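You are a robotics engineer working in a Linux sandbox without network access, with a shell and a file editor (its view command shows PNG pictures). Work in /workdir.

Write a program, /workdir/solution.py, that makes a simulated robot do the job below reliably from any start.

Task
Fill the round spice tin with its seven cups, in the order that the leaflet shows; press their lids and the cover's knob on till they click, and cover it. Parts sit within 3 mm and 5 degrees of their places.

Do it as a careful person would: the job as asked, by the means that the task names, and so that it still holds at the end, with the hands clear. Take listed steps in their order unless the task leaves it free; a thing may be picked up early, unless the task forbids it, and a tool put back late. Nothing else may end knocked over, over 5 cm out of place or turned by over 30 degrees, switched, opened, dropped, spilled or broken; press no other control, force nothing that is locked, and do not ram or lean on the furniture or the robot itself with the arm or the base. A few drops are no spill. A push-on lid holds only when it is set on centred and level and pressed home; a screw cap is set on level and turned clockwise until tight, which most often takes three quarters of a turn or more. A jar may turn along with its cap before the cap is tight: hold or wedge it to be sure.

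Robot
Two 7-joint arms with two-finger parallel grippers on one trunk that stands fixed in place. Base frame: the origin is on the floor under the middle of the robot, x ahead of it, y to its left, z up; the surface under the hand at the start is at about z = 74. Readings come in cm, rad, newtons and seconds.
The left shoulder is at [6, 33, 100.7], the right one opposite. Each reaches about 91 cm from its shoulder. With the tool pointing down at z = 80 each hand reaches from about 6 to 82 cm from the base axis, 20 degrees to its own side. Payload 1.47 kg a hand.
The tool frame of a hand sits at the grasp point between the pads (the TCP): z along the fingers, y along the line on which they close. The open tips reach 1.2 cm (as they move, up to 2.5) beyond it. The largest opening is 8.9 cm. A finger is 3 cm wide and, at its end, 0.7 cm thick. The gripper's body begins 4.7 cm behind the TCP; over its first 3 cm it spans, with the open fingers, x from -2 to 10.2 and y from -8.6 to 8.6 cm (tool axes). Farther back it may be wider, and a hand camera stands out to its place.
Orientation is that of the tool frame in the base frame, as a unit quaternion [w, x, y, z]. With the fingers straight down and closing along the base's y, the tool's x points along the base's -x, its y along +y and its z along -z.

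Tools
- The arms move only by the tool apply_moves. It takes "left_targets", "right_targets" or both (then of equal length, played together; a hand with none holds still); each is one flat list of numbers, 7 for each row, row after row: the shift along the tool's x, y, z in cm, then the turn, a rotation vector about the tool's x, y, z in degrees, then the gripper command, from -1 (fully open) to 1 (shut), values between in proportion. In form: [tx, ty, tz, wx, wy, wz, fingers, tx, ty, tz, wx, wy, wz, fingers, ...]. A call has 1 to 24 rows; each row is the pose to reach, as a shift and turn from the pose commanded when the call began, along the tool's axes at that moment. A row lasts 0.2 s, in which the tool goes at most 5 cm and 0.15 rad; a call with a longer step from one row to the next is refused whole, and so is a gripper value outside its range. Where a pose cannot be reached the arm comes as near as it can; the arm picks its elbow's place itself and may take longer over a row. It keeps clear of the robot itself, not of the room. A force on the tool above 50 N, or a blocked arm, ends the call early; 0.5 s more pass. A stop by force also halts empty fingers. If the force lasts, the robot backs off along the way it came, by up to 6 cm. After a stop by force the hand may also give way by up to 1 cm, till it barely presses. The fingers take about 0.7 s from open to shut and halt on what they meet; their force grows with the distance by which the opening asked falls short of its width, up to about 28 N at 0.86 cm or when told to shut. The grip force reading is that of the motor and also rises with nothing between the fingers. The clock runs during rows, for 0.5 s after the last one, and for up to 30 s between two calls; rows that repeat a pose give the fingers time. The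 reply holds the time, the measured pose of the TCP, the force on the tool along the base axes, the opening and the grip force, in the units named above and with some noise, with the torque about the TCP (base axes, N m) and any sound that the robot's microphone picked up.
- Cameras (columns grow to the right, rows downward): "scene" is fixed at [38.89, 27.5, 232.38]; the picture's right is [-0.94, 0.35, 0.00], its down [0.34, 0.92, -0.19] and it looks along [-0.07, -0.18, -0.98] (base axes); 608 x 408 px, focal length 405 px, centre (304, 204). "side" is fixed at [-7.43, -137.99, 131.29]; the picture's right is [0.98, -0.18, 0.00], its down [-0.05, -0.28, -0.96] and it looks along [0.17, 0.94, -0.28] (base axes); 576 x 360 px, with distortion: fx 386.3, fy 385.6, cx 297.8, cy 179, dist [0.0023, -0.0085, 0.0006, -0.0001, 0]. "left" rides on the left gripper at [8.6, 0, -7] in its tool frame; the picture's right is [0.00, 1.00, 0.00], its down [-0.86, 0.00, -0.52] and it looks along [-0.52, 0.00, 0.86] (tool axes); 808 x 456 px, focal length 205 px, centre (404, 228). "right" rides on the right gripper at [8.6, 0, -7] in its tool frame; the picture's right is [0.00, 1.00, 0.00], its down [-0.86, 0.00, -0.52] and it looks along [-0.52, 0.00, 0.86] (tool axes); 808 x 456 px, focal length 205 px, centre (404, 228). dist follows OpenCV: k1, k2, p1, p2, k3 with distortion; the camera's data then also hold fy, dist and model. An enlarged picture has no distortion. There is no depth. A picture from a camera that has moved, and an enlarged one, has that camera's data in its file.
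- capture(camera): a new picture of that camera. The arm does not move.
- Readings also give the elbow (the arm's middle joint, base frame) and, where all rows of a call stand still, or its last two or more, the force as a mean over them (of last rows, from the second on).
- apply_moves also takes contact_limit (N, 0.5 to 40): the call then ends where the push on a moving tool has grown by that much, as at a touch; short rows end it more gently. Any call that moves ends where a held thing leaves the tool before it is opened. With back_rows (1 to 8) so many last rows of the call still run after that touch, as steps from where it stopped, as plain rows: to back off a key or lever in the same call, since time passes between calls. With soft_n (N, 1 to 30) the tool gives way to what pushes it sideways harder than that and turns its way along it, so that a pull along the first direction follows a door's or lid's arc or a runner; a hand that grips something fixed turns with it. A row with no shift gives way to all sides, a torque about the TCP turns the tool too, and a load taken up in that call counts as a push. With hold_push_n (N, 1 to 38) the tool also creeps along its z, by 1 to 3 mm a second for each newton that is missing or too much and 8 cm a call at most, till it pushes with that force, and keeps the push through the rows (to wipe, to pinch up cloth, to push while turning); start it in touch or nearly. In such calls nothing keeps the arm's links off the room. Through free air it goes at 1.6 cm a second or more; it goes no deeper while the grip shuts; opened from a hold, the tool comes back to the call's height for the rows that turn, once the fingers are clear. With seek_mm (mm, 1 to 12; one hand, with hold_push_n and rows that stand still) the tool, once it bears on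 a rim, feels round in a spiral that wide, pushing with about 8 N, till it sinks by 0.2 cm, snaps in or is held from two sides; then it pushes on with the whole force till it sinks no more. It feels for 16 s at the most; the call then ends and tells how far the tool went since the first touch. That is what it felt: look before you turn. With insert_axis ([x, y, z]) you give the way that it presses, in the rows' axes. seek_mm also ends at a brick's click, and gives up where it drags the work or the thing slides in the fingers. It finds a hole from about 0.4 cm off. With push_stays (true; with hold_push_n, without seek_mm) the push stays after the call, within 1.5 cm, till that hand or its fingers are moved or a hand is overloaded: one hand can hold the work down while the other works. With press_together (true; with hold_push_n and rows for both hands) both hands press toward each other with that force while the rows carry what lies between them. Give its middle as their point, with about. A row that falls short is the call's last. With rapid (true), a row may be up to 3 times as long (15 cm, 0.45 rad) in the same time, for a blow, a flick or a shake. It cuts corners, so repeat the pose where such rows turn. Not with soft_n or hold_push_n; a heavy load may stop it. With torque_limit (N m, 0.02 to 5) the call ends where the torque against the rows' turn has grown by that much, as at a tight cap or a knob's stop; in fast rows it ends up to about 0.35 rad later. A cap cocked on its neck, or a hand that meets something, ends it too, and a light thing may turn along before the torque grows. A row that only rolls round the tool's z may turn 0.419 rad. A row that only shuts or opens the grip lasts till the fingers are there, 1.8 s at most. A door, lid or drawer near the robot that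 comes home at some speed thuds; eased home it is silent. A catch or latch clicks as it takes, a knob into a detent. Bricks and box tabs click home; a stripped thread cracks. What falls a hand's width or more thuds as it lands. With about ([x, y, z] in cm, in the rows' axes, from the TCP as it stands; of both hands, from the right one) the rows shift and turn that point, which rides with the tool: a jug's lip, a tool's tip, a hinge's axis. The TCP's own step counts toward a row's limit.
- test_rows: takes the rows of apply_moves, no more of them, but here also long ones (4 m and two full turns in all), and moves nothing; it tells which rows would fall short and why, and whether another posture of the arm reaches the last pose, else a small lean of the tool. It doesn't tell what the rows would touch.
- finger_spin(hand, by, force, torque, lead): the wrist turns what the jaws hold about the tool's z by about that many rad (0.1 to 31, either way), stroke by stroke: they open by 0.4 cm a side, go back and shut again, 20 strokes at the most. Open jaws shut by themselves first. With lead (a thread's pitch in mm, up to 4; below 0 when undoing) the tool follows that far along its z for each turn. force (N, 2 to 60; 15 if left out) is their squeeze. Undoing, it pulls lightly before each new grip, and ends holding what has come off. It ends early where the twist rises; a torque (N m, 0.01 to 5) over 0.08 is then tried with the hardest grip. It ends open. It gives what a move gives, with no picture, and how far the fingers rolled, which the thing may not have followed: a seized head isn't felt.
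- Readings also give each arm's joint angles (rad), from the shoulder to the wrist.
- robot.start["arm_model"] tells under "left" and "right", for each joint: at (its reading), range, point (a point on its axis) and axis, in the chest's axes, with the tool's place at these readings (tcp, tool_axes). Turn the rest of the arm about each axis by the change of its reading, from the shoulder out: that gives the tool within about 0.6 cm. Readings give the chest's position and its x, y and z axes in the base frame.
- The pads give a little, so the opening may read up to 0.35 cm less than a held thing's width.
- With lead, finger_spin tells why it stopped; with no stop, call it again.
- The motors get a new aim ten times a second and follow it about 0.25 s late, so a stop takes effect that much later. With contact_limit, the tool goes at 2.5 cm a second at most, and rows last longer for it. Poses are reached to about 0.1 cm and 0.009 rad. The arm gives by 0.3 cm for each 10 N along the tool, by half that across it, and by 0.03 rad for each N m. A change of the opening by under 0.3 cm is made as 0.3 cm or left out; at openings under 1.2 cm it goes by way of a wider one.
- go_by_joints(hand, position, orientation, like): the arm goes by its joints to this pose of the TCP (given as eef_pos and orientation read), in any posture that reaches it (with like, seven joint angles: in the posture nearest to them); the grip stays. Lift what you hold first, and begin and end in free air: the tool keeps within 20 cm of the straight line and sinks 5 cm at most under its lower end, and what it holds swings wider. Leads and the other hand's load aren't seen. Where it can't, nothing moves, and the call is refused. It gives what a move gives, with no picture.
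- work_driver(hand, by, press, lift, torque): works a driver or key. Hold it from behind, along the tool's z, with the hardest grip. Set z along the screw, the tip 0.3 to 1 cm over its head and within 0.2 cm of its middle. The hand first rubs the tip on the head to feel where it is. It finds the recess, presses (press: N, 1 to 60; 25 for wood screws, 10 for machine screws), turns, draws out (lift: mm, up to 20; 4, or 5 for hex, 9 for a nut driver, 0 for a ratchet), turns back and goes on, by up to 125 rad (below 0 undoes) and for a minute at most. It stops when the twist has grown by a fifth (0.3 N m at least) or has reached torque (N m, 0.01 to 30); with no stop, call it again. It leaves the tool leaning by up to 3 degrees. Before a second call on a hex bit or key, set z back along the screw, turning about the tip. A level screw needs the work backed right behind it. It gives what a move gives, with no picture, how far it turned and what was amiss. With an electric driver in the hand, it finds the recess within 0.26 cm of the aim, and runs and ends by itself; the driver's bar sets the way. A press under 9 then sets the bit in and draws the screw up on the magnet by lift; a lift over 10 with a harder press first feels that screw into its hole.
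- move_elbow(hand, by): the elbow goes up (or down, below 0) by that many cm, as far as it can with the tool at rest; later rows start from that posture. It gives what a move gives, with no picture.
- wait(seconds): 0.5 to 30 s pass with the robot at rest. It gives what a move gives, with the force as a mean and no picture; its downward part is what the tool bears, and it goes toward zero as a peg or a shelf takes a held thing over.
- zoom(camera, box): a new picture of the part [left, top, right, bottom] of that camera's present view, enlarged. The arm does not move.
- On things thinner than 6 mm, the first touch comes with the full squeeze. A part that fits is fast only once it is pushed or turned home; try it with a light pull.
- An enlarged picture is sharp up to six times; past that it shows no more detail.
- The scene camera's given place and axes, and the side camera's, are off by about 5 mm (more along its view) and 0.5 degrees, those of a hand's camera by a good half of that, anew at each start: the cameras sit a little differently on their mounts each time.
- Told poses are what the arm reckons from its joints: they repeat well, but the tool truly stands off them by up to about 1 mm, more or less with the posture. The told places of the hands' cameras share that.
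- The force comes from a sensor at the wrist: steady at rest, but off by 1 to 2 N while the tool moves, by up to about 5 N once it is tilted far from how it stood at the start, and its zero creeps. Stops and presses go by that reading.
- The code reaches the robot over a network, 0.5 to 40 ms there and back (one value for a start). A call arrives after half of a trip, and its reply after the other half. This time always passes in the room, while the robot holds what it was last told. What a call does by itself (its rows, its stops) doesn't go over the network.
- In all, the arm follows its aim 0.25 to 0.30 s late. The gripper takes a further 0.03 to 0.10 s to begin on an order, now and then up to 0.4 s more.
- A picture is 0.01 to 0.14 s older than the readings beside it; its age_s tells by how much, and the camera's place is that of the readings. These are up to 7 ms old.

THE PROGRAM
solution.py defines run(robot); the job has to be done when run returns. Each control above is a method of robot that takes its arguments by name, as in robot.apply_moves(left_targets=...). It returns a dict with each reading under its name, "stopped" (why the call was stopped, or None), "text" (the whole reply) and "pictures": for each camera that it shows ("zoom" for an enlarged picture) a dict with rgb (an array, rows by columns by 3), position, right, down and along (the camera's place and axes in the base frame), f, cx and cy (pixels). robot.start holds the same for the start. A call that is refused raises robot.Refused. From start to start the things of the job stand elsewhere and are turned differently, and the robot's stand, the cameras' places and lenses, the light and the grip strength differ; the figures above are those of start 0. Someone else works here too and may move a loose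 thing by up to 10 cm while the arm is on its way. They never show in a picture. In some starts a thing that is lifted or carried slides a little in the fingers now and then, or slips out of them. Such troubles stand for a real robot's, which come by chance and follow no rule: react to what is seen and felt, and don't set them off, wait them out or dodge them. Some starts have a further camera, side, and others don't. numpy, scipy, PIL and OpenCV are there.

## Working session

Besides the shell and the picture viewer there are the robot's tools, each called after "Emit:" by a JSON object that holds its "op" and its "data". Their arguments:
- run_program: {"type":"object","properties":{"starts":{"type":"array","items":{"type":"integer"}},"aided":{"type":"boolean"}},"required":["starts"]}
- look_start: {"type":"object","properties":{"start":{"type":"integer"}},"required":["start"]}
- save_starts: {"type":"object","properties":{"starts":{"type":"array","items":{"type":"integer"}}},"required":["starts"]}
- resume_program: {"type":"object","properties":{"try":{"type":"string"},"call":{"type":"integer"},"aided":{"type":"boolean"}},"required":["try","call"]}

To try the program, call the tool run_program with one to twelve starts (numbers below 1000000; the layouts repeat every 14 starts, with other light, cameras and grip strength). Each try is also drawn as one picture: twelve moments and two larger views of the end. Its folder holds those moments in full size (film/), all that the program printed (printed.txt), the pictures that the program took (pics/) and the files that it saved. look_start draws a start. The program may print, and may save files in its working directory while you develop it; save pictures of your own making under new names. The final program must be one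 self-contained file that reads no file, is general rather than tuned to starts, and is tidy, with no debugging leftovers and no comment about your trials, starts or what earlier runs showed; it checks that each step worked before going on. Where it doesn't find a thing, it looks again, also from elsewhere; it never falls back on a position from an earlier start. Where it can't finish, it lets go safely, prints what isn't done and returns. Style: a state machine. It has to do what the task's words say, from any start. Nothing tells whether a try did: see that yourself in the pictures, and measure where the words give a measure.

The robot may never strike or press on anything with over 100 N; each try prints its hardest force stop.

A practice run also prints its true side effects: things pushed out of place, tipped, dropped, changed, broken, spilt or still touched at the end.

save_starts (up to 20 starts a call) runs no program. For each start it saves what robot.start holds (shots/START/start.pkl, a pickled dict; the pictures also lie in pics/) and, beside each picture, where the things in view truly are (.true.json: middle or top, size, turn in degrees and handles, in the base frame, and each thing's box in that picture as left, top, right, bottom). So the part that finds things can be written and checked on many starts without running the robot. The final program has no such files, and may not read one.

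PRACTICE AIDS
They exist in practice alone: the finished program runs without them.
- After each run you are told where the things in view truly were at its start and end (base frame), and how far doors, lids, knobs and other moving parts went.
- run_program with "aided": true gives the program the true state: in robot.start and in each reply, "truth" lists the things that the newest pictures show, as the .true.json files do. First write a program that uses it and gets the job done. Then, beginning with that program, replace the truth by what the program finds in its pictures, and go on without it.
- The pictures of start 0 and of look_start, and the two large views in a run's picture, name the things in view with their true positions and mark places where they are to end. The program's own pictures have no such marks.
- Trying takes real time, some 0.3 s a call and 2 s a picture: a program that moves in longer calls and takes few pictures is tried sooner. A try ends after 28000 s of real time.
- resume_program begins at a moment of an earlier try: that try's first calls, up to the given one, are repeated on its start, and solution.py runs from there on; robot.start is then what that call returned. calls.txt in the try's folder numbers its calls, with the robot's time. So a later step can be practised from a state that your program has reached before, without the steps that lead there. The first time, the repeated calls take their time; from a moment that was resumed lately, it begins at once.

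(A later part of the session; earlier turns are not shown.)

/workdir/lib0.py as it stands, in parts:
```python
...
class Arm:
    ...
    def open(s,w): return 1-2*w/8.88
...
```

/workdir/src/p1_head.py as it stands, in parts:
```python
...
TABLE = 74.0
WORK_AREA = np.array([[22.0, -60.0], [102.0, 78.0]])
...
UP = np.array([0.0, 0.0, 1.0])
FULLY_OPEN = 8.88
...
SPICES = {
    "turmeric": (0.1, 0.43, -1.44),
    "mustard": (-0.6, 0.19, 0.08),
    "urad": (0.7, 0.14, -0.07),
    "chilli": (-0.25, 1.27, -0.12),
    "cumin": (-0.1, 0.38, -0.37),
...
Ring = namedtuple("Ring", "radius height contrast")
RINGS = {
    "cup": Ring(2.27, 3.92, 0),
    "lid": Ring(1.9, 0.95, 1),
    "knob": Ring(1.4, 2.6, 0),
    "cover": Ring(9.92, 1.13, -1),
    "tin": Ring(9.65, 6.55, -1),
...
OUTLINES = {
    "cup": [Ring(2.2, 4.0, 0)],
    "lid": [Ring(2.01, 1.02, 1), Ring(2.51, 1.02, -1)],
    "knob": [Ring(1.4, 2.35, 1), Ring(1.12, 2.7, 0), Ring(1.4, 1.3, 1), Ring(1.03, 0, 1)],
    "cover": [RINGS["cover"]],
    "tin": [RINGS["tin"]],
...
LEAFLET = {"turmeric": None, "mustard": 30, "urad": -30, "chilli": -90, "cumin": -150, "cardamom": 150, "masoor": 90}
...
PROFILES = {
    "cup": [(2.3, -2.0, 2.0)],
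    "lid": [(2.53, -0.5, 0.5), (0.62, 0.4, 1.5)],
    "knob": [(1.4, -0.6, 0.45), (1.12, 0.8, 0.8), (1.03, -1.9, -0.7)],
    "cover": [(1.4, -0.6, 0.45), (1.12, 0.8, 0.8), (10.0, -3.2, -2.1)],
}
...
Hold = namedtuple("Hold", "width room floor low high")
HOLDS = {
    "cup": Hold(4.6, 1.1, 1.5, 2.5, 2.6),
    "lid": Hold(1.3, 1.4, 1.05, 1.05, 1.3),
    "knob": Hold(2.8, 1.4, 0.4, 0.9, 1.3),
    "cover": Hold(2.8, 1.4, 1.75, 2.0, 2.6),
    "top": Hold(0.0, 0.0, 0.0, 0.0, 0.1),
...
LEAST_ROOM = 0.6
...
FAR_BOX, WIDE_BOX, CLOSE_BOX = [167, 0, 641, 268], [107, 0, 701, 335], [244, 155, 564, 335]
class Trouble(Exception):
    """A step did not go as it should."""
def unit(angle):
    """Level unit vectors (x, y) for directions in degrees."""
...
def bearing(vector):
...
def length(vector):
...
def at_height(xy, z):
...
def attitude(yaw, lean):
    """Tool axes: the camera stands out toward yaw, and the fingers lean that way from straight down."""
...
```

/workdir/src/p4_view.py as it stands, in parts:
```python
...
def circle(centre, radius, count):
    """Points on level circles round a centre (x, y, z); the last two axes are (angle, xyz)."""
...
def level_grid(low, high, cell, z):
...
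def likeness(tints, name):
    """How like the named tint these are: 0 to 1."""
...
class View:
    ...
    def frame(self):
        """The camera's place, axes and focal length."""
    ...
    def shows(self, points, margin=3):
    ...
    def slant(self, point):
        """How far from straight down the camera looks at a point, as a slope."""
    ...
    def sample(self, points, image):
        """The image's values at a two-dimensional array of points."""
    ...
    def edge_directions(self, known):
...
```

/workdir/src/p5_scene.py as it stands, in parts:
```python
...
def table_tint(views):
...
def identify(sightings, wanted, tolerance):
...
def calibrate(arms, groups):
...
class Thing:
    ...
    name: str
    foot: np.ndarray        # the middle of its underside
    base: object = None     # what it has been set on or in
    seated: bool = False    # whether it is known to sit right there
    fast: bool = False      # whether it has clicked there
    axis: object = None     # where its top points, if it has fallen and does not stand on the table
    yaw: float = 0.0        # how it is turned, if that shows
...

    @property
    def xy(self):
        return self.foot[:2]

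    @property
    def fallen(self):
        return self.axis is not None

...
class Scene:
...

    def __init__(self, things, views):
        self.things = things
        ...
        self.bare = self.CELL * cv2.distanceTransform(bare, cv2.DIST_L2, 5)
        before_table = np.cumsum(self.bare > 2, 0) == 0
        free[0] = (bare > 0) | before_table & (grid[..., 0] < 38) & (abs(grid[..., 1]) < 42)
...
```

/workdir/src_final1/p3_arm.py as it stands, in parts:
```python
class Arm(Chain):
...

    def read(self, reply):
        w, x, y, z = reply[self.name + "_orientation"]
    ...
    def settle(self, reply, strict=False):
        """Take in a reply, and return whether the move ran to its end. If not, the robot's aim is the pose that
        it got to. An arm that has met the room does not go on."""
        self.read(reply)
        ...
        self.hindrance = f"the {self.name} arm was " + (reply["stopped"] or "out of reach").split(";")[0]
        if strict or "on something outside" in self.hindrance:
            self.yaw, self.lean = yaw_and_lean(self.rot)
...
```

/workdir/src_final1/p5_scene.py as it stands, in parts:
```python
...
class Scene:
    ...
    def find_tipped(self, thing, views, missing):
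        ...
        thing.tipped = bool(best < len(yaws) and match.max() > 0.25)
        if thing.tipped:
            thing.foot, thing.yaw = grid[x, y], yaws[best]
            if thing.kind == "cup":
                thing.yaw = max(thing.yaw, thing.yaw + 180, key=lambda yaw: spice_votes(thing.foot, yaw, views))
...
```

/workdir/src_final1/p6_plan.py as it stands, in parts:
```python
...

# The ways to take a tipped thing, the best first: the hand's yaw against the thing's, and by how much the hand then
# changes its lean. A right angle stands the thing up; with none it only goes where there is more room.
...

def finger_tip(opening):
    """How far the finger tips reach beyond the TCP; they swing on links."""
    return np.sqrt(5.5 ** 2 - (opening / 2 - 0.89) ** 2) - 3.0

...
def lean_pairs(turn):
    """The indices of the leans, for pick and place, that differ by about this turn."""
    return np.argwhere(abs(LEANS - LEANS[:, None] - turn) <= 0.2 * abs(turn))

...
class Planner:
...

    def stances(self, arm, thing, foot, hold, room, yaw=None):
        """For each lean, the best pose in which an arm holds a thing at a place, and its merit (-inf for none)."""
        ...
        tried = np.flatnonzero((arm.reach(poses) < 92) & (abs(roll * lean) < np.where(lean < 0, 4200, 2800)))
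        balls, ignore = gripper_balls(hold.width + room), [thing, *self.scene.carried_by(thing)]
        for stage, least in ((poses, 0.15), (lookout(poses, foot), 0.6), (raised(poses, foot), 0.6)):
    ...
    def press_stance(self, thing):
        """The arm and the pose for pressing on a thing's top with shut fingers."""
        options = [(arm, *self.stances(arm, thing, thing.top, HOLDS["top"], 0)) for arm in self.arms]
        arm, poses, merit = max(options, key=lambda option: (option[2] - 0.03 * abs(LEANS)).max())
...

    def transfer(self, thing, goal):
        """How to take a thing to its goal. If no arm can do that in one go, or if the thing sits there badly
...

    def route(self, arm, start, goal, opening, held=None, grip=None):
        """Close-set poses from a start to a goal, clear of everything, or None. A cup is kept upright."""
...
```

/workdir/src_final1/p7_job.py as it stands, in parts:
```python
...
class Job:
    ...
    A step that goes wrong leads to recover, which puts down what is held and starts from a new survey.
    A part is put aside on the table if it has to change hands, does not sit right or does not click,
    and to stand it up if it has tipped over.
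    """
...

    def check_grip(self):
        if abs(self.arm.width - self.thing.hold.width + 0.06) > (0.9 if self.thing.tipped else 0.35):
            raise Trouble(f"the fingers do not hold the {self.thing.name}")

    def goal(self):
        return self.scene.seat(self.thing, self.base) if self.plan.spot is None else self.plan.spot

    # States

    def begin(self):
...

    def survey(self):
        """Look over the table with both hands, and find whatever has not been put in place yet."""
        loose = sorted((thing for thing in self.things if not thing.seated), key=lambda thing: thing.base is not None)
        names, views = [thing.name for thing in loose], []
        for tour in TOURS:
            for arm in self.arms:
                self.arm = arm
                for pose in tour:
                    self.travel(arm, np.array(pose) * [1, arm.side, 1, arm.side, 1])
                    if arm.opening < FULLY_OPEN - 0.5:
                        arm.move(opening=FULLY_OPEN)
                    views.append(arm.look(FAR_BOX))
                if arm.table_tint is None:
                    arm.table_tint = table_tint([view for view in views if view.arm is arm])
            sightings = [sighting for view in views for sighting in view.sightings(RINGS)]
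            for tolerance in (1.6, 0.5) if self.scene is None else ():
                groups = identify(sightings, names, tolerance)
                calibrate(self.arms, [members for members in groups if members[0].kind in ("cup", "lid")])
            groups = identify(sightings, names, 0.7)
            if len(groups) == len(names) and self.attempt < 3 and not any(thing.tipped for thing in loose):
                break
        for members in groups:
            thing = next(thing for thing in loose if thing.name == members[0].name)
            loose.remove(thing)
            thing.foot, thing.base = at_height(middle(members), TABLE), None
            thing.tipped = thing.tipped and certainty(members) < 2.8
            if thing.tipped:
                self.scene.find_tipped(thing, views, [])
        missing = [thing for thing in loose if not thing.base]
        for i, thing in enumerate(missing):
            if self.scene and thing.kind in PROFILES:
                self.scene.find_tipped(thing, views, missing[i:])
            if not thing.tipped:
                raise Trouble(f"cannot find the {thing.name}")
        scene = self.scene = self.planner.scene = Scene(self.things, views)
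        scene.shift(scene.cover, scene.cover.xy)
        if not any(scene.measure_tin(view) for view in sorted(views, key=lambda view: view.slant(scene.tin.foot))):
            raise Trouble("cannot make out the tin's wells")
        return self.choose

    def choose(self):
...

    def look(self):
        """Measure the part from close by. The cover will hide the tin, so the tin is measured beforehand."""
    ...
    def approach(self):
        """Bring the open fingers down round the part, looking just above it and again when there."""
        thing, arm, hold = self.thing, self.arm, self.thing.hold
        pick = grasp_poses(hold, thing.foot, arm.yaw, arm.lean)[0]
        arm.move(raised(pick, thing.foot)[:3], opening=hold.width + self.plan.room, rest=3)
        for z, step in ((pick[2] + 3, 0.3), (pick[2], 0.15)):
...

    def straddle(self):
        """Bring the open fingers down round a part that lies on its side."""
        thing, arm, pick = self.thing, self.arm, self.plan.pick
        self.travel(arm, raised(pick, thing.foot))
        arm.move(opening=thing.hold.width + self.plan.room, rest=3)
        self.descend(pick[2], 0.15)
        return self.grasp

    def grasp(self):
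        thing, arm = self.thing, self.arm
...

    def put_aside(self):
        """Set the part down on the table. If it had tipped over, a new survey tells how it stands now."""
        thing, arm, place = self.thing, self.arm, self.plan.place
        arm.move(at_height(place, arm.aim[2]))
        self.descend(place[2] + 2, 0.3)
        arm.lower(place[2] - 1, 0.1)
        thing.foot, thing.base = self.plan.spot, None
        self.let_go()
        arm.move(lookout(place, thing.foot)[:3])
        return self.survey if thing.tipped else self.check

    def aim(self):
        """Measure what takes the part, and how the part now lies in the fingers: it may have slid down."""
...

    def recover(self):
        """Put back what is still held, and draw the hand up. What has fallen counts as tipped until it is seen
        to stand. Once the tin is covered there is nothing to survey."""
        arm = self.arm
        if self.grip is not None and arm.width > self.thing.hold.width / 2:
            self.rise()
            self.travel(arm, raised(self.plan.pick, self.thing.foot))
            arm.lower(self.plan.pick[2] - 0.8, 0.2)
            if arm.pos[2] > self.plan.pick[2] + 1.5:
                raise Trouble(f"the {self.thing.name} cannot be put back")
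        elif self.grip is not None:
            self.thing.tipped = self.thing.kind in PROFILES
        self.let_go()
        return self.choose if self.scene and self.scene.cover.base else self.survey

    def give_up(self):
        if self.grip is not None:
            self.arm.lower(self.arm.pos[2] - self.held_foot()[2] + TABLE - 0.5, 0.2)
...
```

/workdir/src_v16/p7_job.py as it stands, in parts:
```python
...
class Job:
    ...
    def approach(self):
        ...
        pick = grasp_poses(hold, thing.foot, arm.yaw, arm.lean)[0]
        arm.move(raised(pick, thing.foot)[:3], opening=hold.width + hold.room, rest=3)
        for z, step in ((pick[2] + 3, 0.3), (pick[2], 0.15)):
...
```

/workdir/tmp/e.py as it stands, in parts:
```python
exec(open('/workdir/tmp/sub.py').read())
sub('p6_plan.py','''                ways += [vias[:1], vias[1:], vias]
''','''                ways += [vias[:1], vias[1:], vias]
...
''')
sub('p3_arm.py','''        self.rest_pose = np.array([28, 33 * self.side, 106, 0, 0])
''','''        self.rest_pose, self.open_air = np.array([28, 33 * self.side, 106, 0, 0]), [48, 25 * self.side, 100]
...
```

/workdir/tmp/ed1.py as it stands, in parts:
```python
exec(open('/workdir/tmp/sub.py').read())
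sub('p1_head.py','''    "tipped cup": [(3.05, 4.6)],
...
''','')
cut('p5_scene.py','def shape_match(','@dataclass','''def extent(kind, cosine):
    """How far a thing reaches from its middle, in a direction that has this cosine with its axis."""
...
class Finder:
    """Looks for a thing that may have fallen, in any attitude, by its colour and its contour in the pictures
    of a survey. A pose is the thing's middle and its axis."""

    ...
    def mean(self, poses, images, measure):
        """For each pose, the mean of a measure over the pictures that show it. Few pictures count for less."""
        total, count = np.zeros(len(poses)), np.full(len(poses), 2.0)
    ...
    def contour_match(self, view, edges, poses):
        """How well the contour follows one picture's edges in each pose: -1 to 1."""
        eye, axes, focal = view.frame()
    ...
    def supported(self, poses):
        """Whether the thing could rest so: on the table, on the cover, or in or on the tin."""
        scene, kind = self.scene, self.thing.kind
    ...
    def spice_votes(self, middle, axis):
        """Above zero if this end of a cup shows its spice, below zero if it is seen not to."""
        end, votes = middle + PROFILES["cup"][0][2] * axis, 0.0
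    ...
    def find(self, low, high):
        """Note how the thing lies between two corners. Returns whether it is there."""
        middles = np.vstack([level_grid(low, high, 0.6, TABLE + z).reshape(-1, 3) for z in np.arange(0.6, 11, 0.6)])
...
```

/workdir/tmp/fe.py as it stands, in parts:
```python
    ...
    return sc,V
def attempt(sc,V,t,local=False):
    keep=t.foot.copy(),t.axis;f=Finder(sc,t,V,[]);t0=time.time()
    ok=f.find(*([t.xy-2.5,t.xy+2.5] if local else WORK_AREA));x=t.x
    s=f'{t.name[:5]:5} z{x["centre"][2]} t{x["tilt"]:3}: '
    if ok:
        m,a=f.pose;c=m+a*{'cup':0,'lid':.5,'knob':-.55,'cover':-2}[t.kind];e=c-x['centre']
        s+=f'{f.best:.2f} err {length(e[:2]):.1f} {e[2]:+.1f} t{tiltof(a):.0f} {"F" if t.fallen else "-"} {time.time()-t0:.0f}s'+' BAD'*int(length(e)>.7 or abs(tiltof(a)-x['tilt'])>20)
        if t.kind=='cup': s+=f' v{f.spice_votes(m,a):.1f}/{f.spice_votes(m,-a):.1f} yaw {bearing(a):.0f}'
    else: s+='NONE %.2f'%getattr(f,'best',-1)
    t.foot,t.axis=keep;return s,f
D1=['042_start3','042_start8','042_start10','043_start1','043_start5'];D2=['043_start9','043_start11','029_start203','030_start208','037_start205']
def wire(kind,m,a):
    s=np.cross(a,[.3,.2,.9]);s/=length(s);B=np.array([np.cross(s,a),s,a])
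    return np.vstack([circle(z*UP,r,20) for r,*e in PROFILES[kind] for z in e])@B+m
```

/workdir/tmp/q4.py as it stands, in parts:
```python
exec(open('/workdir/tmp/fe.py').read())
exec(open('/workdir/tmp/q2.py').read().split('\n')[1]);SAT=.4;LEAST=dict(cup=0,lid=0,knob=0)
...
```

View /workdir/tmp/D2.png

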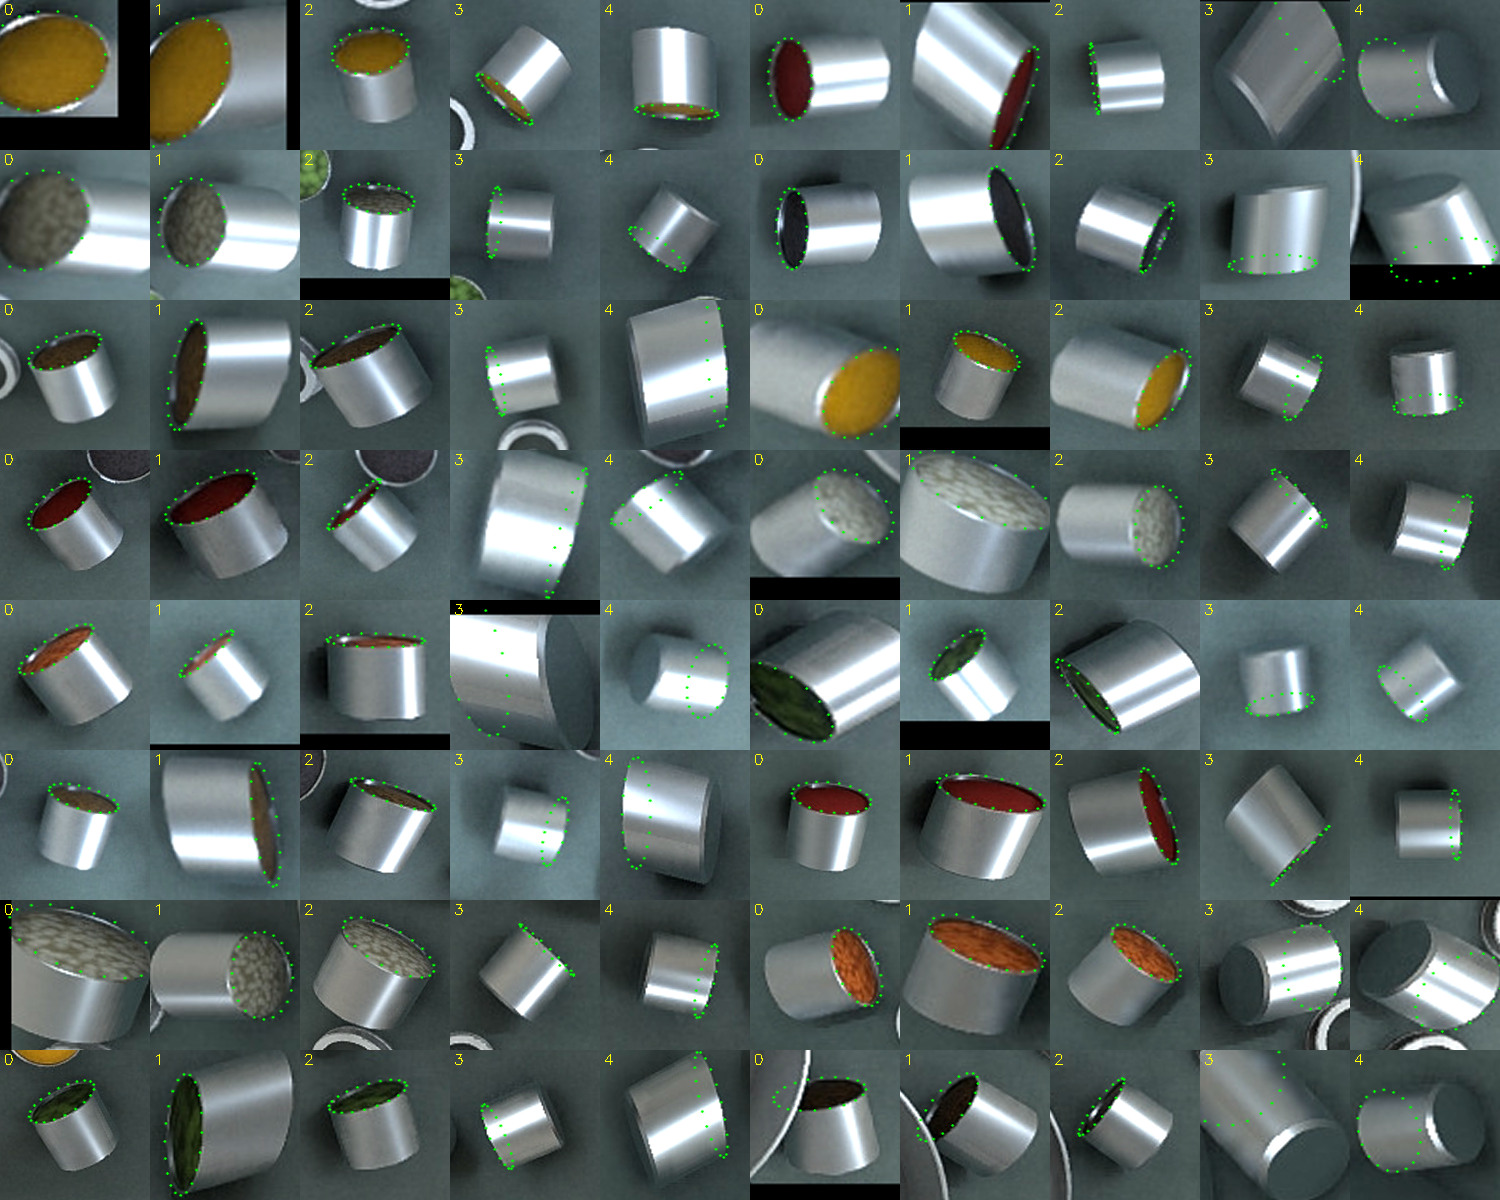

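View /workdir/tmp/D1.png

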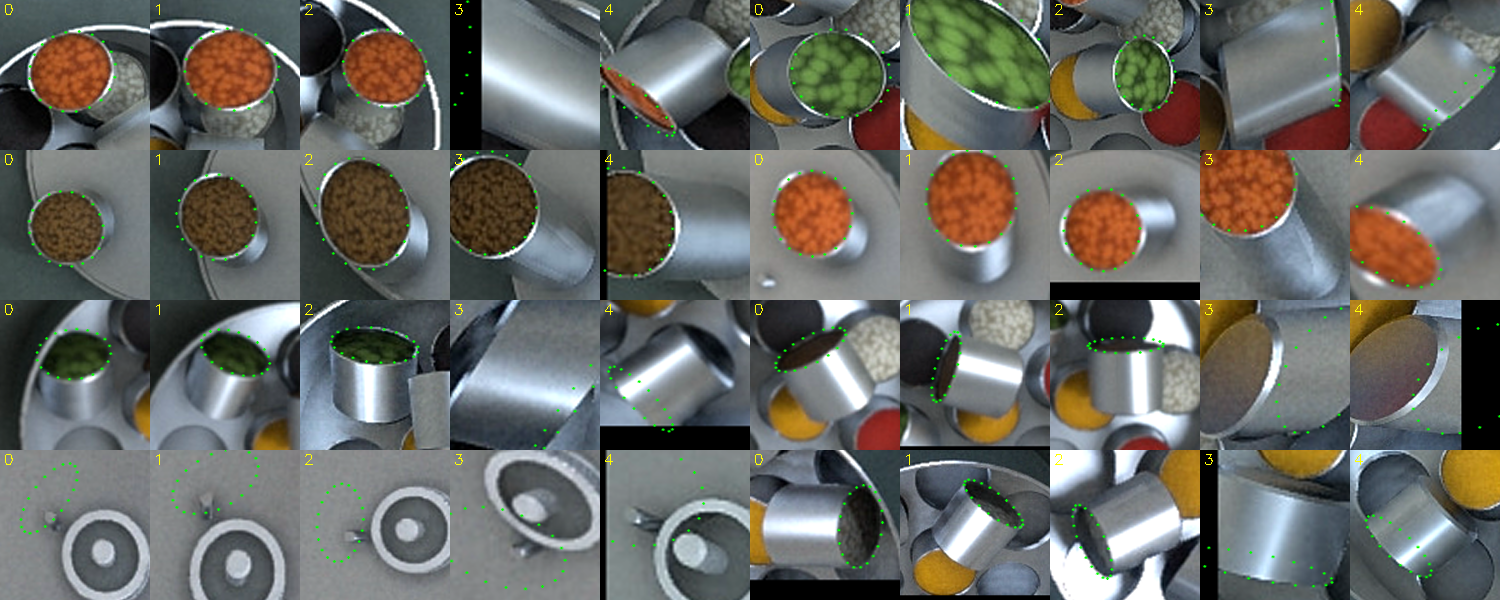

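```bash
cd /workdir; cat > src/p5z_finder.py <<'EOF'


class Finder:
    """Looks for a thing that may have fallen, in any attitude, by its colour and its contour in the pictures
    of a survey. A pose is the thing's middle and its axis."""

    def __init__(self, scene, thing, views, missing):
        self.scene, self.thing, self.views, self.unknown = scene, thing, views, [thing, *missing]
        known = [(other.foot, ring) for other in scene.things if other not in self.unknown and not other.fallen
                 for ring in (*OUTLINES[other.kind], Ring(*other.body[-1], 0))]
        known += scene.tin_circles(scene.tin.xy, scene.tin.yaw)
        circles = [circle(foot + ring.height * UP, ring.radius, 36) for foot, ring in known]
        self.edges = [view.edge_directions(circles) for view in views]
        self.colours = [np.float32(self.own_colour(view.tints - view.arm.table_tint)) for view in views]
        # Points of the contour, with x toward the camera and z along the axis: each with its tangent,
        # and with the end from which alone it can be seen, if any.
        contour = []
        for radius, low, high in PROFILES[thing.kind]:
            contour += [(radius * x, radius * y, z, -y, x, 0, end * (x < 0))
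                        for end, z in ((-1, low), (1, high)) for x, y in unit(np.arange(15, 360, 30))]
            contour += [(0, y, z, 0, 0, 1, 0) for y in (-radius, radius) for z in np.arange(low + 0.4, high, 0.8)]
        self.points, self.tangents, self.ends = np.split(np.float32(contour).T, [3, 6])

    def own_colour(self, tints):
        if self.thing.kind == "cup":
            return 1 - likeness(tints, "table")
        return likeness(tints, "white" if self.thing.kind == "lid" else "black")

    def mean(self, poses, images, measure):
        """For each pose, the mean of a measure over the pictures that show it. Few pictures count for less."""
        total, count = np.zeros(len(poses)), np.full(len(poses), 2.0)
        for view, image in zip(self.views, images):
            shown = np.flatnonzero(view.shows(poses[:, :3], 10))
            for batch in np.split(shown, range(4000, len(shown), 4000)) if len(shown) else ():
                total[batch] += measure(view, image, poses[batch])
                count[batch] += 1
        return total / count

    def colour_match(self, middles):
        """How well the colour at each of these points suits the thing: 0 to 1, and 0 where something else is."""
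        scene = self.scene
        free = scene.clearance(middles[:, None], np.zeros(1), [*self.unknown, scene.tin]) > 0
        match = self.mean(middles, self.colours, lambda view, image, points: view.sample(points[None], image)[0])
        return np.minimum(match / 0.4, 1) * (free & (scene.bare[scene.cells(middles)] > 1.3))

    def contour_match(self, view, edges, poses):
        """How well the contour follows one picture's edges in each pose: -1 to 1."""
        eye, axes, focal = view.frame()
        middle, axis = (poses[:, :3] - eye) @ axes, poses[:, 3:] @ axes
        side = np.cross(middle, axis) + 1e-6
        side /= length(side)[:, None]
        frames = np.float32([np.cross(side, axis), side, axis]).T
        points, tangents = frames @ self.points + np.float32(middle.T[..., None]), frames @ self.tangents
        slopes = points[:2] / points[2]
        dx, dy = tangents[:2] - slopes * tangents[2]
        found = cv2.remap(edges, *np.float32(focal * slopes + view.centre[:, None, None]), cv2.INTER_LINEAR)
        match = (found[..., 0] * (dx * dx - dy * dy) + found[..., 1] * 2 * dx * dy) / (dx * dx + dy * dy + 0.05)
        return np.average(match, 1, (middle * axis).sum(1)[:, None] * self.ends <= 0)

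    def supported(self, poses):
        """Whether the thing could rest so: on the table, on the cover, or in or on the tin."""
        scene, kind = self.scene, self.thing.kind
        height = poses[:, 2] - TABLE
        lowest = height - extent(kind, -poses[:, 5])
        highest = np.where((length(poses[:, :2] - scene.cover.xy) < 10) & (kind != "cover"), 1.9, 0.5)
        in_tin = length(poses[:, :2] - scene.tin.xy) < RINGS["tin"].radius
        return np.where(in_tin, (height > 2.2) & (lowest > 0.2), (lowest > -0.4) & (lowest < highest))

    def scores(self, poses, blur):
        edges = [cv2.GaussianBlur(image, (0, 0), blur) for image in self.edges]
        scores, some = np.zeros(poses.shape[:-1]), self.supported(poses.reshape(-1, 6)).reshape(poses.shape[:-1])
        if some.any():
            scores[some] = self.mean(poses[some], edges, self.contour_match) * self.colour_match(poses[some][:, :3])
        return scores

    def best_pose(self, low, high):
        """The pose between two corners that suits the pictures best, or None. For each of many axes the best
        points of a grid are taken, and then bettered by ever smaller steps."""
        middles = np.vstack([level_grid(low, high, 0.6, TABLE + z).reshape(-1, 3) for z in np.arange(0.6, 11, 0.6)])
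        middles = middles[self.colour_match(middles) > 0.85]
        if not len(middles):
            return None
        rises, chance = np.linspace(1, -1, 90), np.random.default_rng(0)
        axes = at_height(np.sqrt(1 - rises ** 2)[:, None] * unit(137.5 * np.arange(90)), rises)
        poses = np.concatenate(np.broadcast_arrays(middles[:, None], axes), 2)
        poses = poses[np.argsort(-self.scores(poses, 2.5), 0)[:4], np.arange(len(axes))].reshape(-1, 6)
        for step in np.geomspace(0.3, 0.03, 12):
            trials = poses[:, None] + step * chance.normal(size=(len(poses), 30, 6)) * [1, 1, 1, 0.5, 0.5, 0.5]
            trials[:, 0] = poses
            trials[..., 3:] /= length(trials[..., 3:])[..., None]
            scores = self.scores(trials, max(1, 8 * step))
            poses = trials[np.arange(len(poses)), scores.argmax(1)]
        return poses[scores.max(1).argmax()] if scores.max() > 0.09 else None

    def spice_votes(self, middle, axis):
        """Above zero if this end of a cup shows its spice, below zero if it is seen not to."""
        end, shaded, votes = middle + PROFILES["cup"][0][2] * axis, 0.7 * np.array(SPICES[self.thing.name][1:]), 0.0
        for view in self.views:
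            ray, tint = view.told_place - end, np.median(view.tint(end, [0.3, 0.6]), (0, 1))[1:]
            facing = view.shows(end) * max(0, ray @ axis / length(ray) - 0.2)
            votes += facing * np.sign(length(tint) - length(tint - shaded))
        return votes

    def find(self, low, high):
        """Note how the thing lies between two corners. Returns whether it is there."""
        thing, pose = self.thing, self.best_pose(low, high)
        if pose is None:
            return False
        middle, axis = np.split(pose, 2)
        if thing.kind == "cup":
            axis = max(axis, -axis, key=lambda way: self.spice_votes(middle, way))
        thing.foot, thing.axis = middle - extent(thing.kind, -axis[2]) * UP, axis
        if thing.foot[2] < TABLE + 0.5 and length(thing.xy - self.scene.tin.xy) > RINGS["tin"].radius:
            thing.foot[2] = TABLE
            thing.axis = None if axis[2] > np.cos(np.radians(13)) else axis
        return True
EOF
python3 - <<'EOF'
s=open('/workdir/tmp/fe.py').read()
i=s.index('def attempt');j=s.index("D1=")
s=s[:i]+'''def attempt(sc,V,t,local=False):
    keep=t.foot.copy(),t.axis;f=Finder(sc,t,V,[]);t0=time.time()
    p=f.best_pose(*([t.xy-2.5,t.xy+2.5] if local else WORK_AREA));x=t.x
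    s=f'{t.name[:5]:5} z{x["centre"][2]} t{x["tilt"]:3}: '
    if p is not None:
        m,a=p[:3],p[3:];best=f.scores(p[None],1)[0]
        if t.kind=='cup': a=max(a,-a,key=lambda w:f.spice_votes(m,w))
        f.pose=m,a;c=m+a*{'cup':0,'lid':.5,'knob':-.55,'cover':-2}[t.kind];e=c-x['centre']
        s+=f'{best:.2f} err {length(e[:2]):.1f} {e[2]:+.1f} t{tiltof(a):.0f} F {time.time()-t0:.0f}s'+' BAD'*int(length(e)>.7 or abs(tiltof(a)-x['tilt'])>20)
        if t.kind=='cup': s+=f' v{f.spice_votes(m,a):.1f}/{f.spice_votes(m,-a):.1f} yaw {bearing(a):.0f}'
    else: s+='NONE';f.pose=None
    return s,f
'''+s[j:]
open('/workdir/tmp/fe.py','w').write(s)
EOF
cat > tmp/q5.py <<'EOF'
exec(open('/workdir/tmp/fe.py').read())
for d in eval(sys.argv[1]):
    sc,V=case(d);out={}
    for t in sc.things[1:]:
        if t.x and not t.odd and not t.base and t.kind!='cover':
            s,f=attempt(sc,V,t,True);out.setdefault(t.kind,[]).append(int(tiltof(f.pose[1])) if f.pose else None)
        if t.odd and t.name in('mustard','cumin','urad'): print(attempt(sc,V,t,True)[0])
    print(d,out,flush=True)
EOF
time sh tmp/p4.sh "" q5
```

```text
cumin z77.3 t  0: 0.34 err 0.0 +0.0 t4 F 2s v5.7/0.0 yaw 129
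042_start3 {'lid': [0, 1, 1, 0, 0, 1]}
cumin z80.7 t 90: 0.26 err 0.1 -0.0 t93 F 4s v0.3/0.2 yaw -126
042_start8 {'lid': [0, 4, 1, 0, 4, 0], 'knob': [1]}
urad  z78.4 t 91: 0.25 err 0.2 +0.0 t92 F 4s v0.4/0.1 yaw 177
042_start10 {'cup': [5, 2, 0, 3], 'lid': [2, 0, 1, 1, 0, 1]}
043_start1 {'lid': [0]}
043_start5 {'lid': [11, 0, 1, 0]}
043_start9 {'lid': [2, 3, 1]}
043_start11 {'lid': [1, 1, 1, 0]}
urad  z76.3 t 90: 0.34 err 0.1 -0.1 t90 F 2s v1.8/0.0 yaw 84
musta z76.3 t 90: 0.34 err 0.1 -0.2 t91 F 2s v0.3/-0.5 yaw -174
cumin z76.3 t 90: 0.42 err 0.1 -0.1 t91 F 2s v0.5/0.0 yaw 12
029_start203 {'cup': [2, 4], 'lid': [0, 2, 2, 0, 0, 0, 0]}
urad  z76.3 t 90: 0.39 err 0.0 +0.1 t91 F 2s v1.6/-0.0 yaw -43
cumin z76.3 t 90: 0.37 err 0.1 -0.0 t91 F 2s v0.1/0.0 yaw -13
030_start208 {'cup': [2], 'lid': [0, 1, 1, 1, 1, 1, 1]}
urad  z76.3 t 90: 0.36 err 0.2 -0.1 t92 F 2s v1.4/0.0 yaw -40
cumin z76.3 t 90: 0.33 err 0.2 -0.2 t89 F 3s v0.3/-1.6 yaw 38
037_start205 {'cup': [1, 6], 'lid': [1, 2, 1, 1, 0, 0, 0]}
real	2m13.529s
user	3m54.233s
sys	0m6.267s
```

```bash
cd /workdir; cat > tmp/q1.py <<'EOF'
exec(open('/workdir/tmp/fe.py').read())
ims=[]
for d in ['042_start3','042_start8','042_start10','043_start1','043_start5','043_start9']:
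    sc,V,_=runscene(d,0);st=d.split('start')[1]
    im=cv2.imread(glob.glob(f'shots/{st}/pics/*scene.png')[0]);ims+=[cv2.resize(im[20:340,100:520],(525,400)),cv2.resize(drawscene(sc),(525,304))]
sheet(ims,4,w=400)
EOF
python3 tmp/q1.py
```

```text
(no output)
```

View /workdir/tmp/a.png

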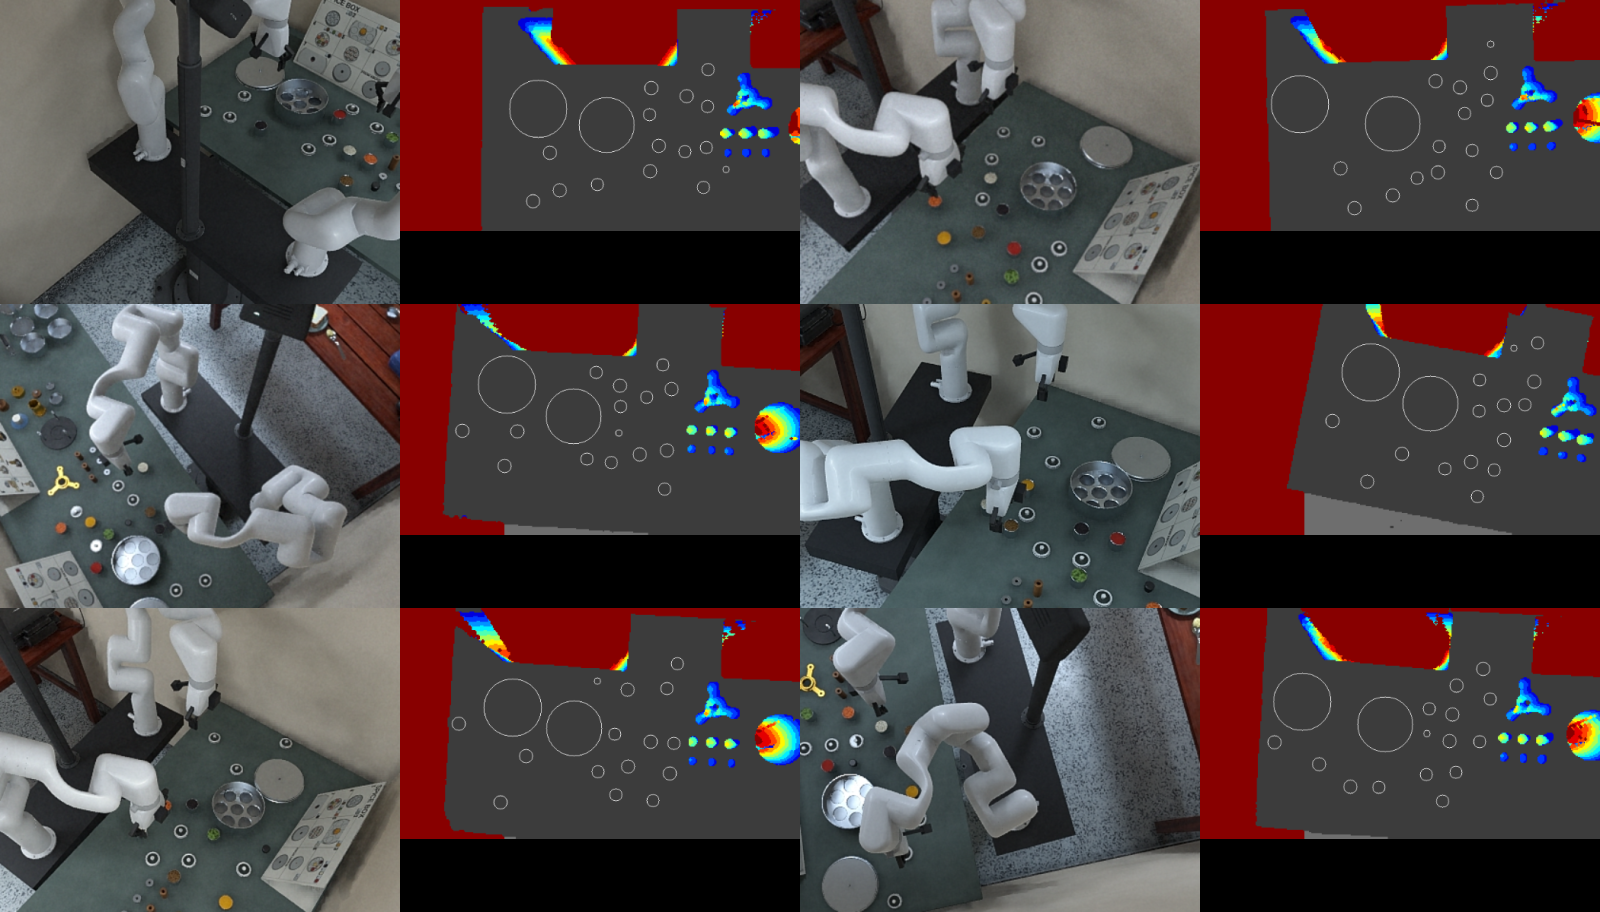

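```bash
cd /workdir; cat > tmp/ed2.py <<'EOF'
exec(open('/workdir/tmp/sub.py').read())
# ---- arm
sub('p3_arm.py','''    def read(self, reply):''','''    @property
    def holding(self):
        return self.opening == 0 and self.width > 0.8

    def read(self, reply):''')
sub('p3_arm.py','''it got to. An arm that has met the room does not go on."""''','''it got to. An arm that has met the room, or lost what it held, does not go on."""''')
sub('p3_arm.py','''        if strict or "on something outside" in self.hindrance:''','''        if strict or any(words in self.hindrance for words in ("on something outside", "left the tool")):''')
# ---- scene
sub('p5_scene.py','''    foot: np.ndarray        # the middle of its underside
''','''    foot: np.ndarray        # straight under its middle, at the height of its lowest point
''')
sub('p5_scene.py','''if it has fallen and does not stand on the table''','''if it has fallen and is not known to be upright''')
sub('p5_scene.py','''    @property
    def body(self):''','''    @property
    def astray(self):
        """Whether it is neither standing on the table nor where it was set."""
        return self.fallen or self.foot[2] > TABLE and not self.base

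    @property
    def body(self):''')
sub('p5_scene.py','def __init__(self, things, views):','def __init__(self, things, views, earlier=None):')
sub('p5_scene.py','''        before_table = np''','''        self.ever_bare = (self.bare > 1) | (earlier.ever_bare if earlier else False)
        before_table = np''')
sub('p5z_finder.py','(free & (scene.bare[scene.cells(middles)] > 1.3))','(free & scene.ever_bare[scene.cells(middles)])')
sub('p5z_finder.py','''        self.scene, self.thing, self.views, self.unknown = scene, thing, views, [thing, *missing]
''','''        self.scene, self.thing, self.views = scene, thing, views
        self.unknown = [thing, *scene.carried_by(thing), *missing]
''')
cut('p5z_finder.py','''    def best_pose(self, low, high):''','''        middles = middles[self''','''    def best_pose(self):
        """The pose that suits the pictures best, or None. For each of many axes the best points of a grid are
        taken, and then bettered by ever smaller steps."""
        middles = np.vstack([level_grid(*WORK_AREA, 0.6, TABLE + z).reshape(-1, 3) for z in np.arange(0.6, 11, 0.6)])
''')
cut('p5z_finder.py','''    def find(self, low, high):''',None,'''    def find(self):
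        """Note where and how the thing lies."""
        thing, pose = self.thing, self.best_pose()
        if pose is None:
            raise Trouble(f"cannot find the {thing.name}")
        middle, axis = np.split(pose, 2)
        if thing.kind == "cup":
            axis = max(axis, -axis, key=lambda way: self.spice_votes(middle, way))
        foot = middle - extent(thing.kind, -axis[2]) * UP
        on_table = foot[2] < TABLE + 0.5 and length(foot[:2] - self.scene.tin.xy) > RINGS["tin"].radius
        if np.degrees(np.arccos(axis[2])) < (13 if on_table else 7):
            foot, axis = middle - extent(thing.kind, -1) * UP, None
        thing.foot, thing.axis = at_height(foot, TABLE) if on_table else foot, axis
''')
# ---- planner
cut('p6_plan.py','# The ways to take a tipped thing','''

def finger_tip''','''# The arm, its two poses, how it holds the thing, and the spot of the table if the thing only goes there.
Transfer = namedtuple("Transfer", "arm pick place hold spot")
''')
sub('p6_plan.py','''    if thing.tipped:
        return [[0, 0, finger_tip(thing.hold.width), thing.body[0][0] + 0.7]]
''','')
sub('p6_plan.py','<= 0.2 * abs(turn))','<= max(0.2 * abs(turn), 3.5))')
sub('p6_plan.py','def stances(self, arm, thing, foot, hold, room, yaw=None):','def stances(self, arm, thing, foot, hold, yaw=None):')
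sub('p6_plan.py','gripper_balls(hold.width + room)','gripper_balls(hold.width + hold.room)')
sub('p6_plan.py','HOLDS["top"], 0))','HOLDS["top"]))')
cut('p6_plan.py','    def transfer(self','    def route(self','''    def upright_ways(self, thing):
        """The ways to take a thing that stands: each a hold, the arms' stances, and no turn."""
        for hold in (HOLDS[thing.kind], HOLDS[thing.kind]._replace(room=LEAST_ROOM)):
            yield hold, {arm: self.stances(arm, thing, thing.foot, hold) for arm in self.arms}, 0

    def fallen_ways(self, thing):
        """The ways to take a fallen thing, the best first. The turn is a change of the hand's lean that stands the
        thing up, or does part of that; with none, the thing only goes where there is more room."""
        (radius, low, high), axis, ways = PROFILES[thing.kind][0], thing.axis, []
        height = extent(thing.kind, -axis[2]) + (high - low) / 4 * axis[2] ** 2
        for yaw, room, depth in product(bearing(axis) + np.arange(0, 360, 15), (2.0, 0.8), (0.8, 0.2)):
            along, skew, tips = axis[:2] @ unit(yaw), abs(axis[:2] @ unit(yaw + 90)), max(height - depth, 0.3)
            hold = Hold(2 * radius * np.hypot(along, axis[2]) + (high - low) * skew, room, 0.3, tips, tips + 0.2)
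            picks = {arm: self.stances(arm, thing, thing.foot, hold, yaw) for arm in self.arms}
            for turn in (np.clip(bearing(np.array([axis[2], along])), -100, 100), 0):
                ease = max(merit[lean_pairs(turn)[:, 0]].max() for _, merit in picks.values())
                merit = ease + 0.8 * room + 2 * depth - 6 * min(skew, 1.6 - skew) + 4 * unit(turn) @ [axis[2], along]
                if np.isfinite(merit):
                    ways.append((merit, hold, picks, turn))
        return [way[1:] for way in sorted(ways, key=lambda way: -way[0])]

    def transfer(self, thing, goal):
        """How to take a thing to its goal. If no arm can do that in one go, or if the thing does not stand on
        the table, how to take it to a free spot of the table."""
        tight = HOLDS[thing.kind]._replace(room=LEAST_ROOM)
        places = {arm: self.stances(arm, thing, goal, tight) for arm in self.arms}
        for hold, picks, turn in self.fallen_ways(thing) if thing.fallen else self.upright_ways(thing):
            pair = None if thing.base or thing.astray else self.best_pair(thing, hold, goal, picks, places, turn)
            if pair:
                return Transfer(*pair, hold, None)
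            for spot in self.spots(thing, hold, picks, places, turn)[:12]:
                stops = {arm: self.stances(arm, thing, spot, hold) for arm in self.arms}
                pair = self.best_pair(thing, hold, spot, picks, stops, turn)
                if pair:
                    return Transfer(*pair, hold, spot)
        raise Trouble(f"no clear way to move the {thing.name}")

    def best_pair(self, thing, hold, goal, picks, places, turn):
        """The best pick and place by one arm whose leans differ by about this turn."""
        options = [(picks[arm][1][i] + places[arm][1][j] - 0.06 * abs(LEANS[j] - LEANS[i] - turn),
                    arm, picks[arm][0][i], places[arm][0][j]) for arm in picks for i, j in lean_pairs(turn)]
        for merit, arm, pick, place in sorted(options, key=lambda option: -option[0]):
            ends = raised(pick, thing.foot), lookout(place, goal)
            grip = (thing.foot - pick[:3]) @ attitude(*pick[3:])
            if np.isfinite(merit) and self.route(arm, *ends, hold.width, thing, grip) is not None:
                return arm, pick, place
        return None

    def spots(self, thing, hold, picks, places, turn):
        """Free spots of the table for a thing, the best first, given the stances in which each arm can bring
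        it and take it on."""
        spots = level_grid([30, -40], [84, 60], 2.5, TABLE).reshape(-1, 3)
        room = np.minimum(self.scene.bare[self.scene.cells(spots)] - 2,
                          self.scene.clearance(spots[:, None] + 0.5 * UP, np.zeros(1), [thing])) - thing.body[0][0]
        spots, room = spots[room > 1.2], room[room > 1.2]
        brought, taken = np.zeros((2, len(spots)), bool)
        for arm in self.arms:
            arrivals = [LEANS[j] for i, j in lean_pairs(turn) if np.isfinite(picks[arm][1][i])]
            for lean, brings, takes in zip(LEANS, np.isin(LEANS, arrivals), np.isfinite(places[arm][1])):
                if brings or takes and 0 <= lean < 20:
                    poses = grasp_poses(hold, spots, arm.heading(spots) - 0.4 * arm.side * lean, lean)
                    joints, reached = arm.solve(raised(poses, spots[0]))
                    reached &= (joints[:, 3] < FOLDED) & (arm.reach(spots) > 34) & (arm.side * spots[:, 1] > -12)
                    brought, taken = brought | reached & brings, taken | reached & takes
        stretch = np.max([arm.reach(spots) for arm in self.arms], 0)
        merit = 100 * taken + 5 * np.minimum(room, 4) - 0.5 * np.maximum(stretch, 55) - 0.1 * length(spots - thing.foot)
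        if thing.fallen:
            merit += 2 * np.minimum(length(spots - self.scene.tin.foot), 26)
            brought &= (length(spots - thing.foot) > 6) | (turn != 0)
        return spots[brought][np.argsort(-merit[brought])]

''')
# ---- job
sub('p7_job.py','''    A part is put aside on the table if it has to change hands, does not sit right or does not click,
    and to stand it up if it has tipped over.''','''    A part is put aside on the table if it has to change hands, does not sit right or does not click,
    and to stand it there again after a fall.''')
cut('p7_job.py','    def check_grip(self):','    def goal(self):','''    def check_grip(self):
        """A fallen part may turn as the fingers shut on it, so its width is not known."""
        if not self.arm.holding or not self.thing.fallen and abs(self.arm.width - self.plan.hold.width + 0.06) > 0.35:
            raise Trouble(f"the fingers do not hold the {self.thing.name}")

''')
cut('p7_job.py','    def survey(self):','    def look(self):','''    def survey(self):
        """Look over the table with both hands, and find whatever has not been put in place yet.
        A cover that has gone astray may hide the tin."""
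        tin_shows = not (self.scene and self.scene.cover.astray)
        loose = [thing for thing in self.things if not thing.seated and (tin_shows or thing.kind != "tin")]
        loose.sort(key=lambda thing: (thing.base is not None, thing.astray))
        views = []
        for tour in TOURS:
            views += self.look_round(tour)
            groups = self.standing(loose, views)
            if len(groups) == len(loose) and self.attempt < 3:
                break
        for members in groups:
            thing = next(thing for thing in loose if thing.name == members[0].name)
            loose.remove(thing)
            thing.foot, thing.base, thing.axis = at_height(middle(members), TABLE), None, None
        missing = sorted((thing for thing in loose if not thing.base), key=lambda thing: thing.astray)
        if missing and not self.scene:
            raise Trouble(f"cannot find the {missing[0].name}")
        while missing:
            Finder(self.scene, missing.pop(), views, missing).find()
        scene = self.scene = self.planner.scene = Scene(self.things, views, self.scene)
        scene.shift(scene.cover, scene.cover.xy)
        views.sort(key=lambda view: view.slant(scene.tin.foot))
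        if tin_shows and not any(scene.measure_tin(view) for view in views):
            raise Trouble("cannot make out the tin's wells")
        return self.choose

    def choose(self):
        """Pick the next part: the cups in the leaflet's order, then each lid, the knob, and the cover."""
        scene = self.scene
        cups = [scene.named(spice) for spice in LEAFLET]
        lids = [thing for thing in self.things if thing.kind == "lid" and not thing.base]
        lids.sort(key=lambda lid: not lid.astray)
        steps = [(cup, scene.tin) for cup in cups] + [((scene.carried_by(cup) or lids).pop(0), cup) for cup in cups]
        for self.thing, self.base in steps + [(scene.named("knob"), scene.cover), (scene.cover, scene.tin)]:
            if not self.thing.seated:
                self.plan = self.planner.transfer(self.thing, scene.seat(self.thing, self.base))
                self.arm = self.plan.arm
                return self.straddle if self.thing.fallen else self.look
            if not self.thing.done:
                return self.press
        return self.finish

''')
sub('p7_job.py','''    # States
''','''    def look_round(self, tour):
        """The pictures that both hands take on a tour."""
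        views = []
        for arm in self.arms:
            self.arm = arm
            for pose in tour:
                self.travel(arm, np.array(pose) * [1, arm.side, 1, arm.side, 1])
                if arm.opening < FULLY_OPEN - 0.5:
                    arm.move(opening=FULLY_OPEN)
                views.append(arm.look(FAR_BOX))
            if arm.table_tint is None:
                arm.table_tint = table_tint(views[-len(tour):])
        return views

    def standing(self, loose, views):
        """The groups of sightings that show these things standing on the table. A fallen part can pass for one
        that stands, so of its like only those count that are still where they stood."""
        sightings = [sighting for view in views for sighting in view.sightings(RINGS)]
        names, doubtful = [thing.name for thing in loose], [thing.name for thing in loose if thing.astray]
        for tolerance in (1.6, 0.5) if self.scene is None else ():
            groups = identify(sightings, names, tolerance)
            calibrate(self.arms, [members for members in groups if members[0].kind in ("cup", "lid")])
        return [members for members in identify(sightings, names, 0.7) if members[0].name not in doubtful
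                or any(length(thing.xy - middle(members)) < 0.7 and not thing.astray for thing in loose)]

    # States
''')
sub('p7_job.py','self.thing, self.arm, self.thing.hold','self.thing, self.arm, self.plan.hold')
sub('p7_job.py','opening=hold.width + self.plan.room, rest=3)','opening=hold.width + hold.room, rest=3)')
cut('p7_job.py','    def straddle(self):','    def grasp(self):','''    def straddle(self):
        """Bring the open fingers down round a fallen part."""
        arm, pick, hold = self.arm, self.plan.pick, self.plan.hold
        self.travel(arm, raised(pick, self.thing.foot))
        arm.move(opening=hold.width + hold.room, rest=3)
        self.descend(pick[2], 0.15)
        return self.grasp

''')
cut('p7_job.py','    def put_aside(self):','    def aim(self):','''    def put_aside(self):
        """Set the part down on the table. After a fall, a new survey tells how things stand now."""
        thing, arm, place, astray = self.thing, self.arm, self.plan.place, self.thing.astray
        arm.move(at_height(place, arm.aim[2]))
        self.descend(place[2] + 2.5, 0.3)
        arm.lower(TABLE, 0.1)
        thing.foot, thing.base = self.plan.spot, None
        self.let_go()
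        arm.move(lookout(place, thing.foot)[:3])
        return self.survey if astray else self.check

''')
cut('p7_job.py','    def recover(self):','    def give_up(self):','''    def recover(self):
        """Put back what is still held, and draw the hand up. A part that has left the fingers, or keeps giving
        trouble, may lie anyhow. Once the tin is covered there is nothing to survey."""
        thing, arm = self.thing, self.arm
        arm.move(rest=4)
        if self.grip is not None and arm.holding:
            self.rise()
            self.travel(arm, raised(self.plan.pick, thing.foot))
            arm.lower(self.plan.pick[2] - 0.8, 0.2)
            if arm.pos[2] > self.plan.pick[2] + 1.5:
                raise Trouble(f"the {thing.name} cannot be put back")
        elif self.grip is not None or thing and not thing.seated and self.attempt > 2:
            thing.base, thing.axis = None, UP
        self.let_go()
        return self.choose if self.scene and self.scene.cover.base else self.survey

''')
EOF
python3 tmp/ed2.py; grep -n "tipped\|\.hold\b\|plan.room" src/*.py; grep -h -o "left the tool[^;]*\|[^;]*left the tool" -r runs/038_start508/printed.txt runs/038_start510/printed.txt runs/041_start513/*.txt | head
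```

```text
src/p7_job.py:97:        if not self.arm.holding or not self.thing.fallen and abs(self.arm.width - self.plan.hold.width + 0.06) > 0.35:
src/p7_job.py:191:        thing, arm, hold = self.thing, self.arm, self.plan.hold
src/p7_job.py:203:        arm, pick, hold = self.arm, self.plan.pick, self.plan.hold
In carry: the right arm was stopped (right hand): the held thing left the tool
In grasp: the left arm was stopped in row 5 (left hand): the held thing left the tool
{'clock': 1104.6, 'stopped': 'stopped in row 23 (left hand): the held thing left the tool
```

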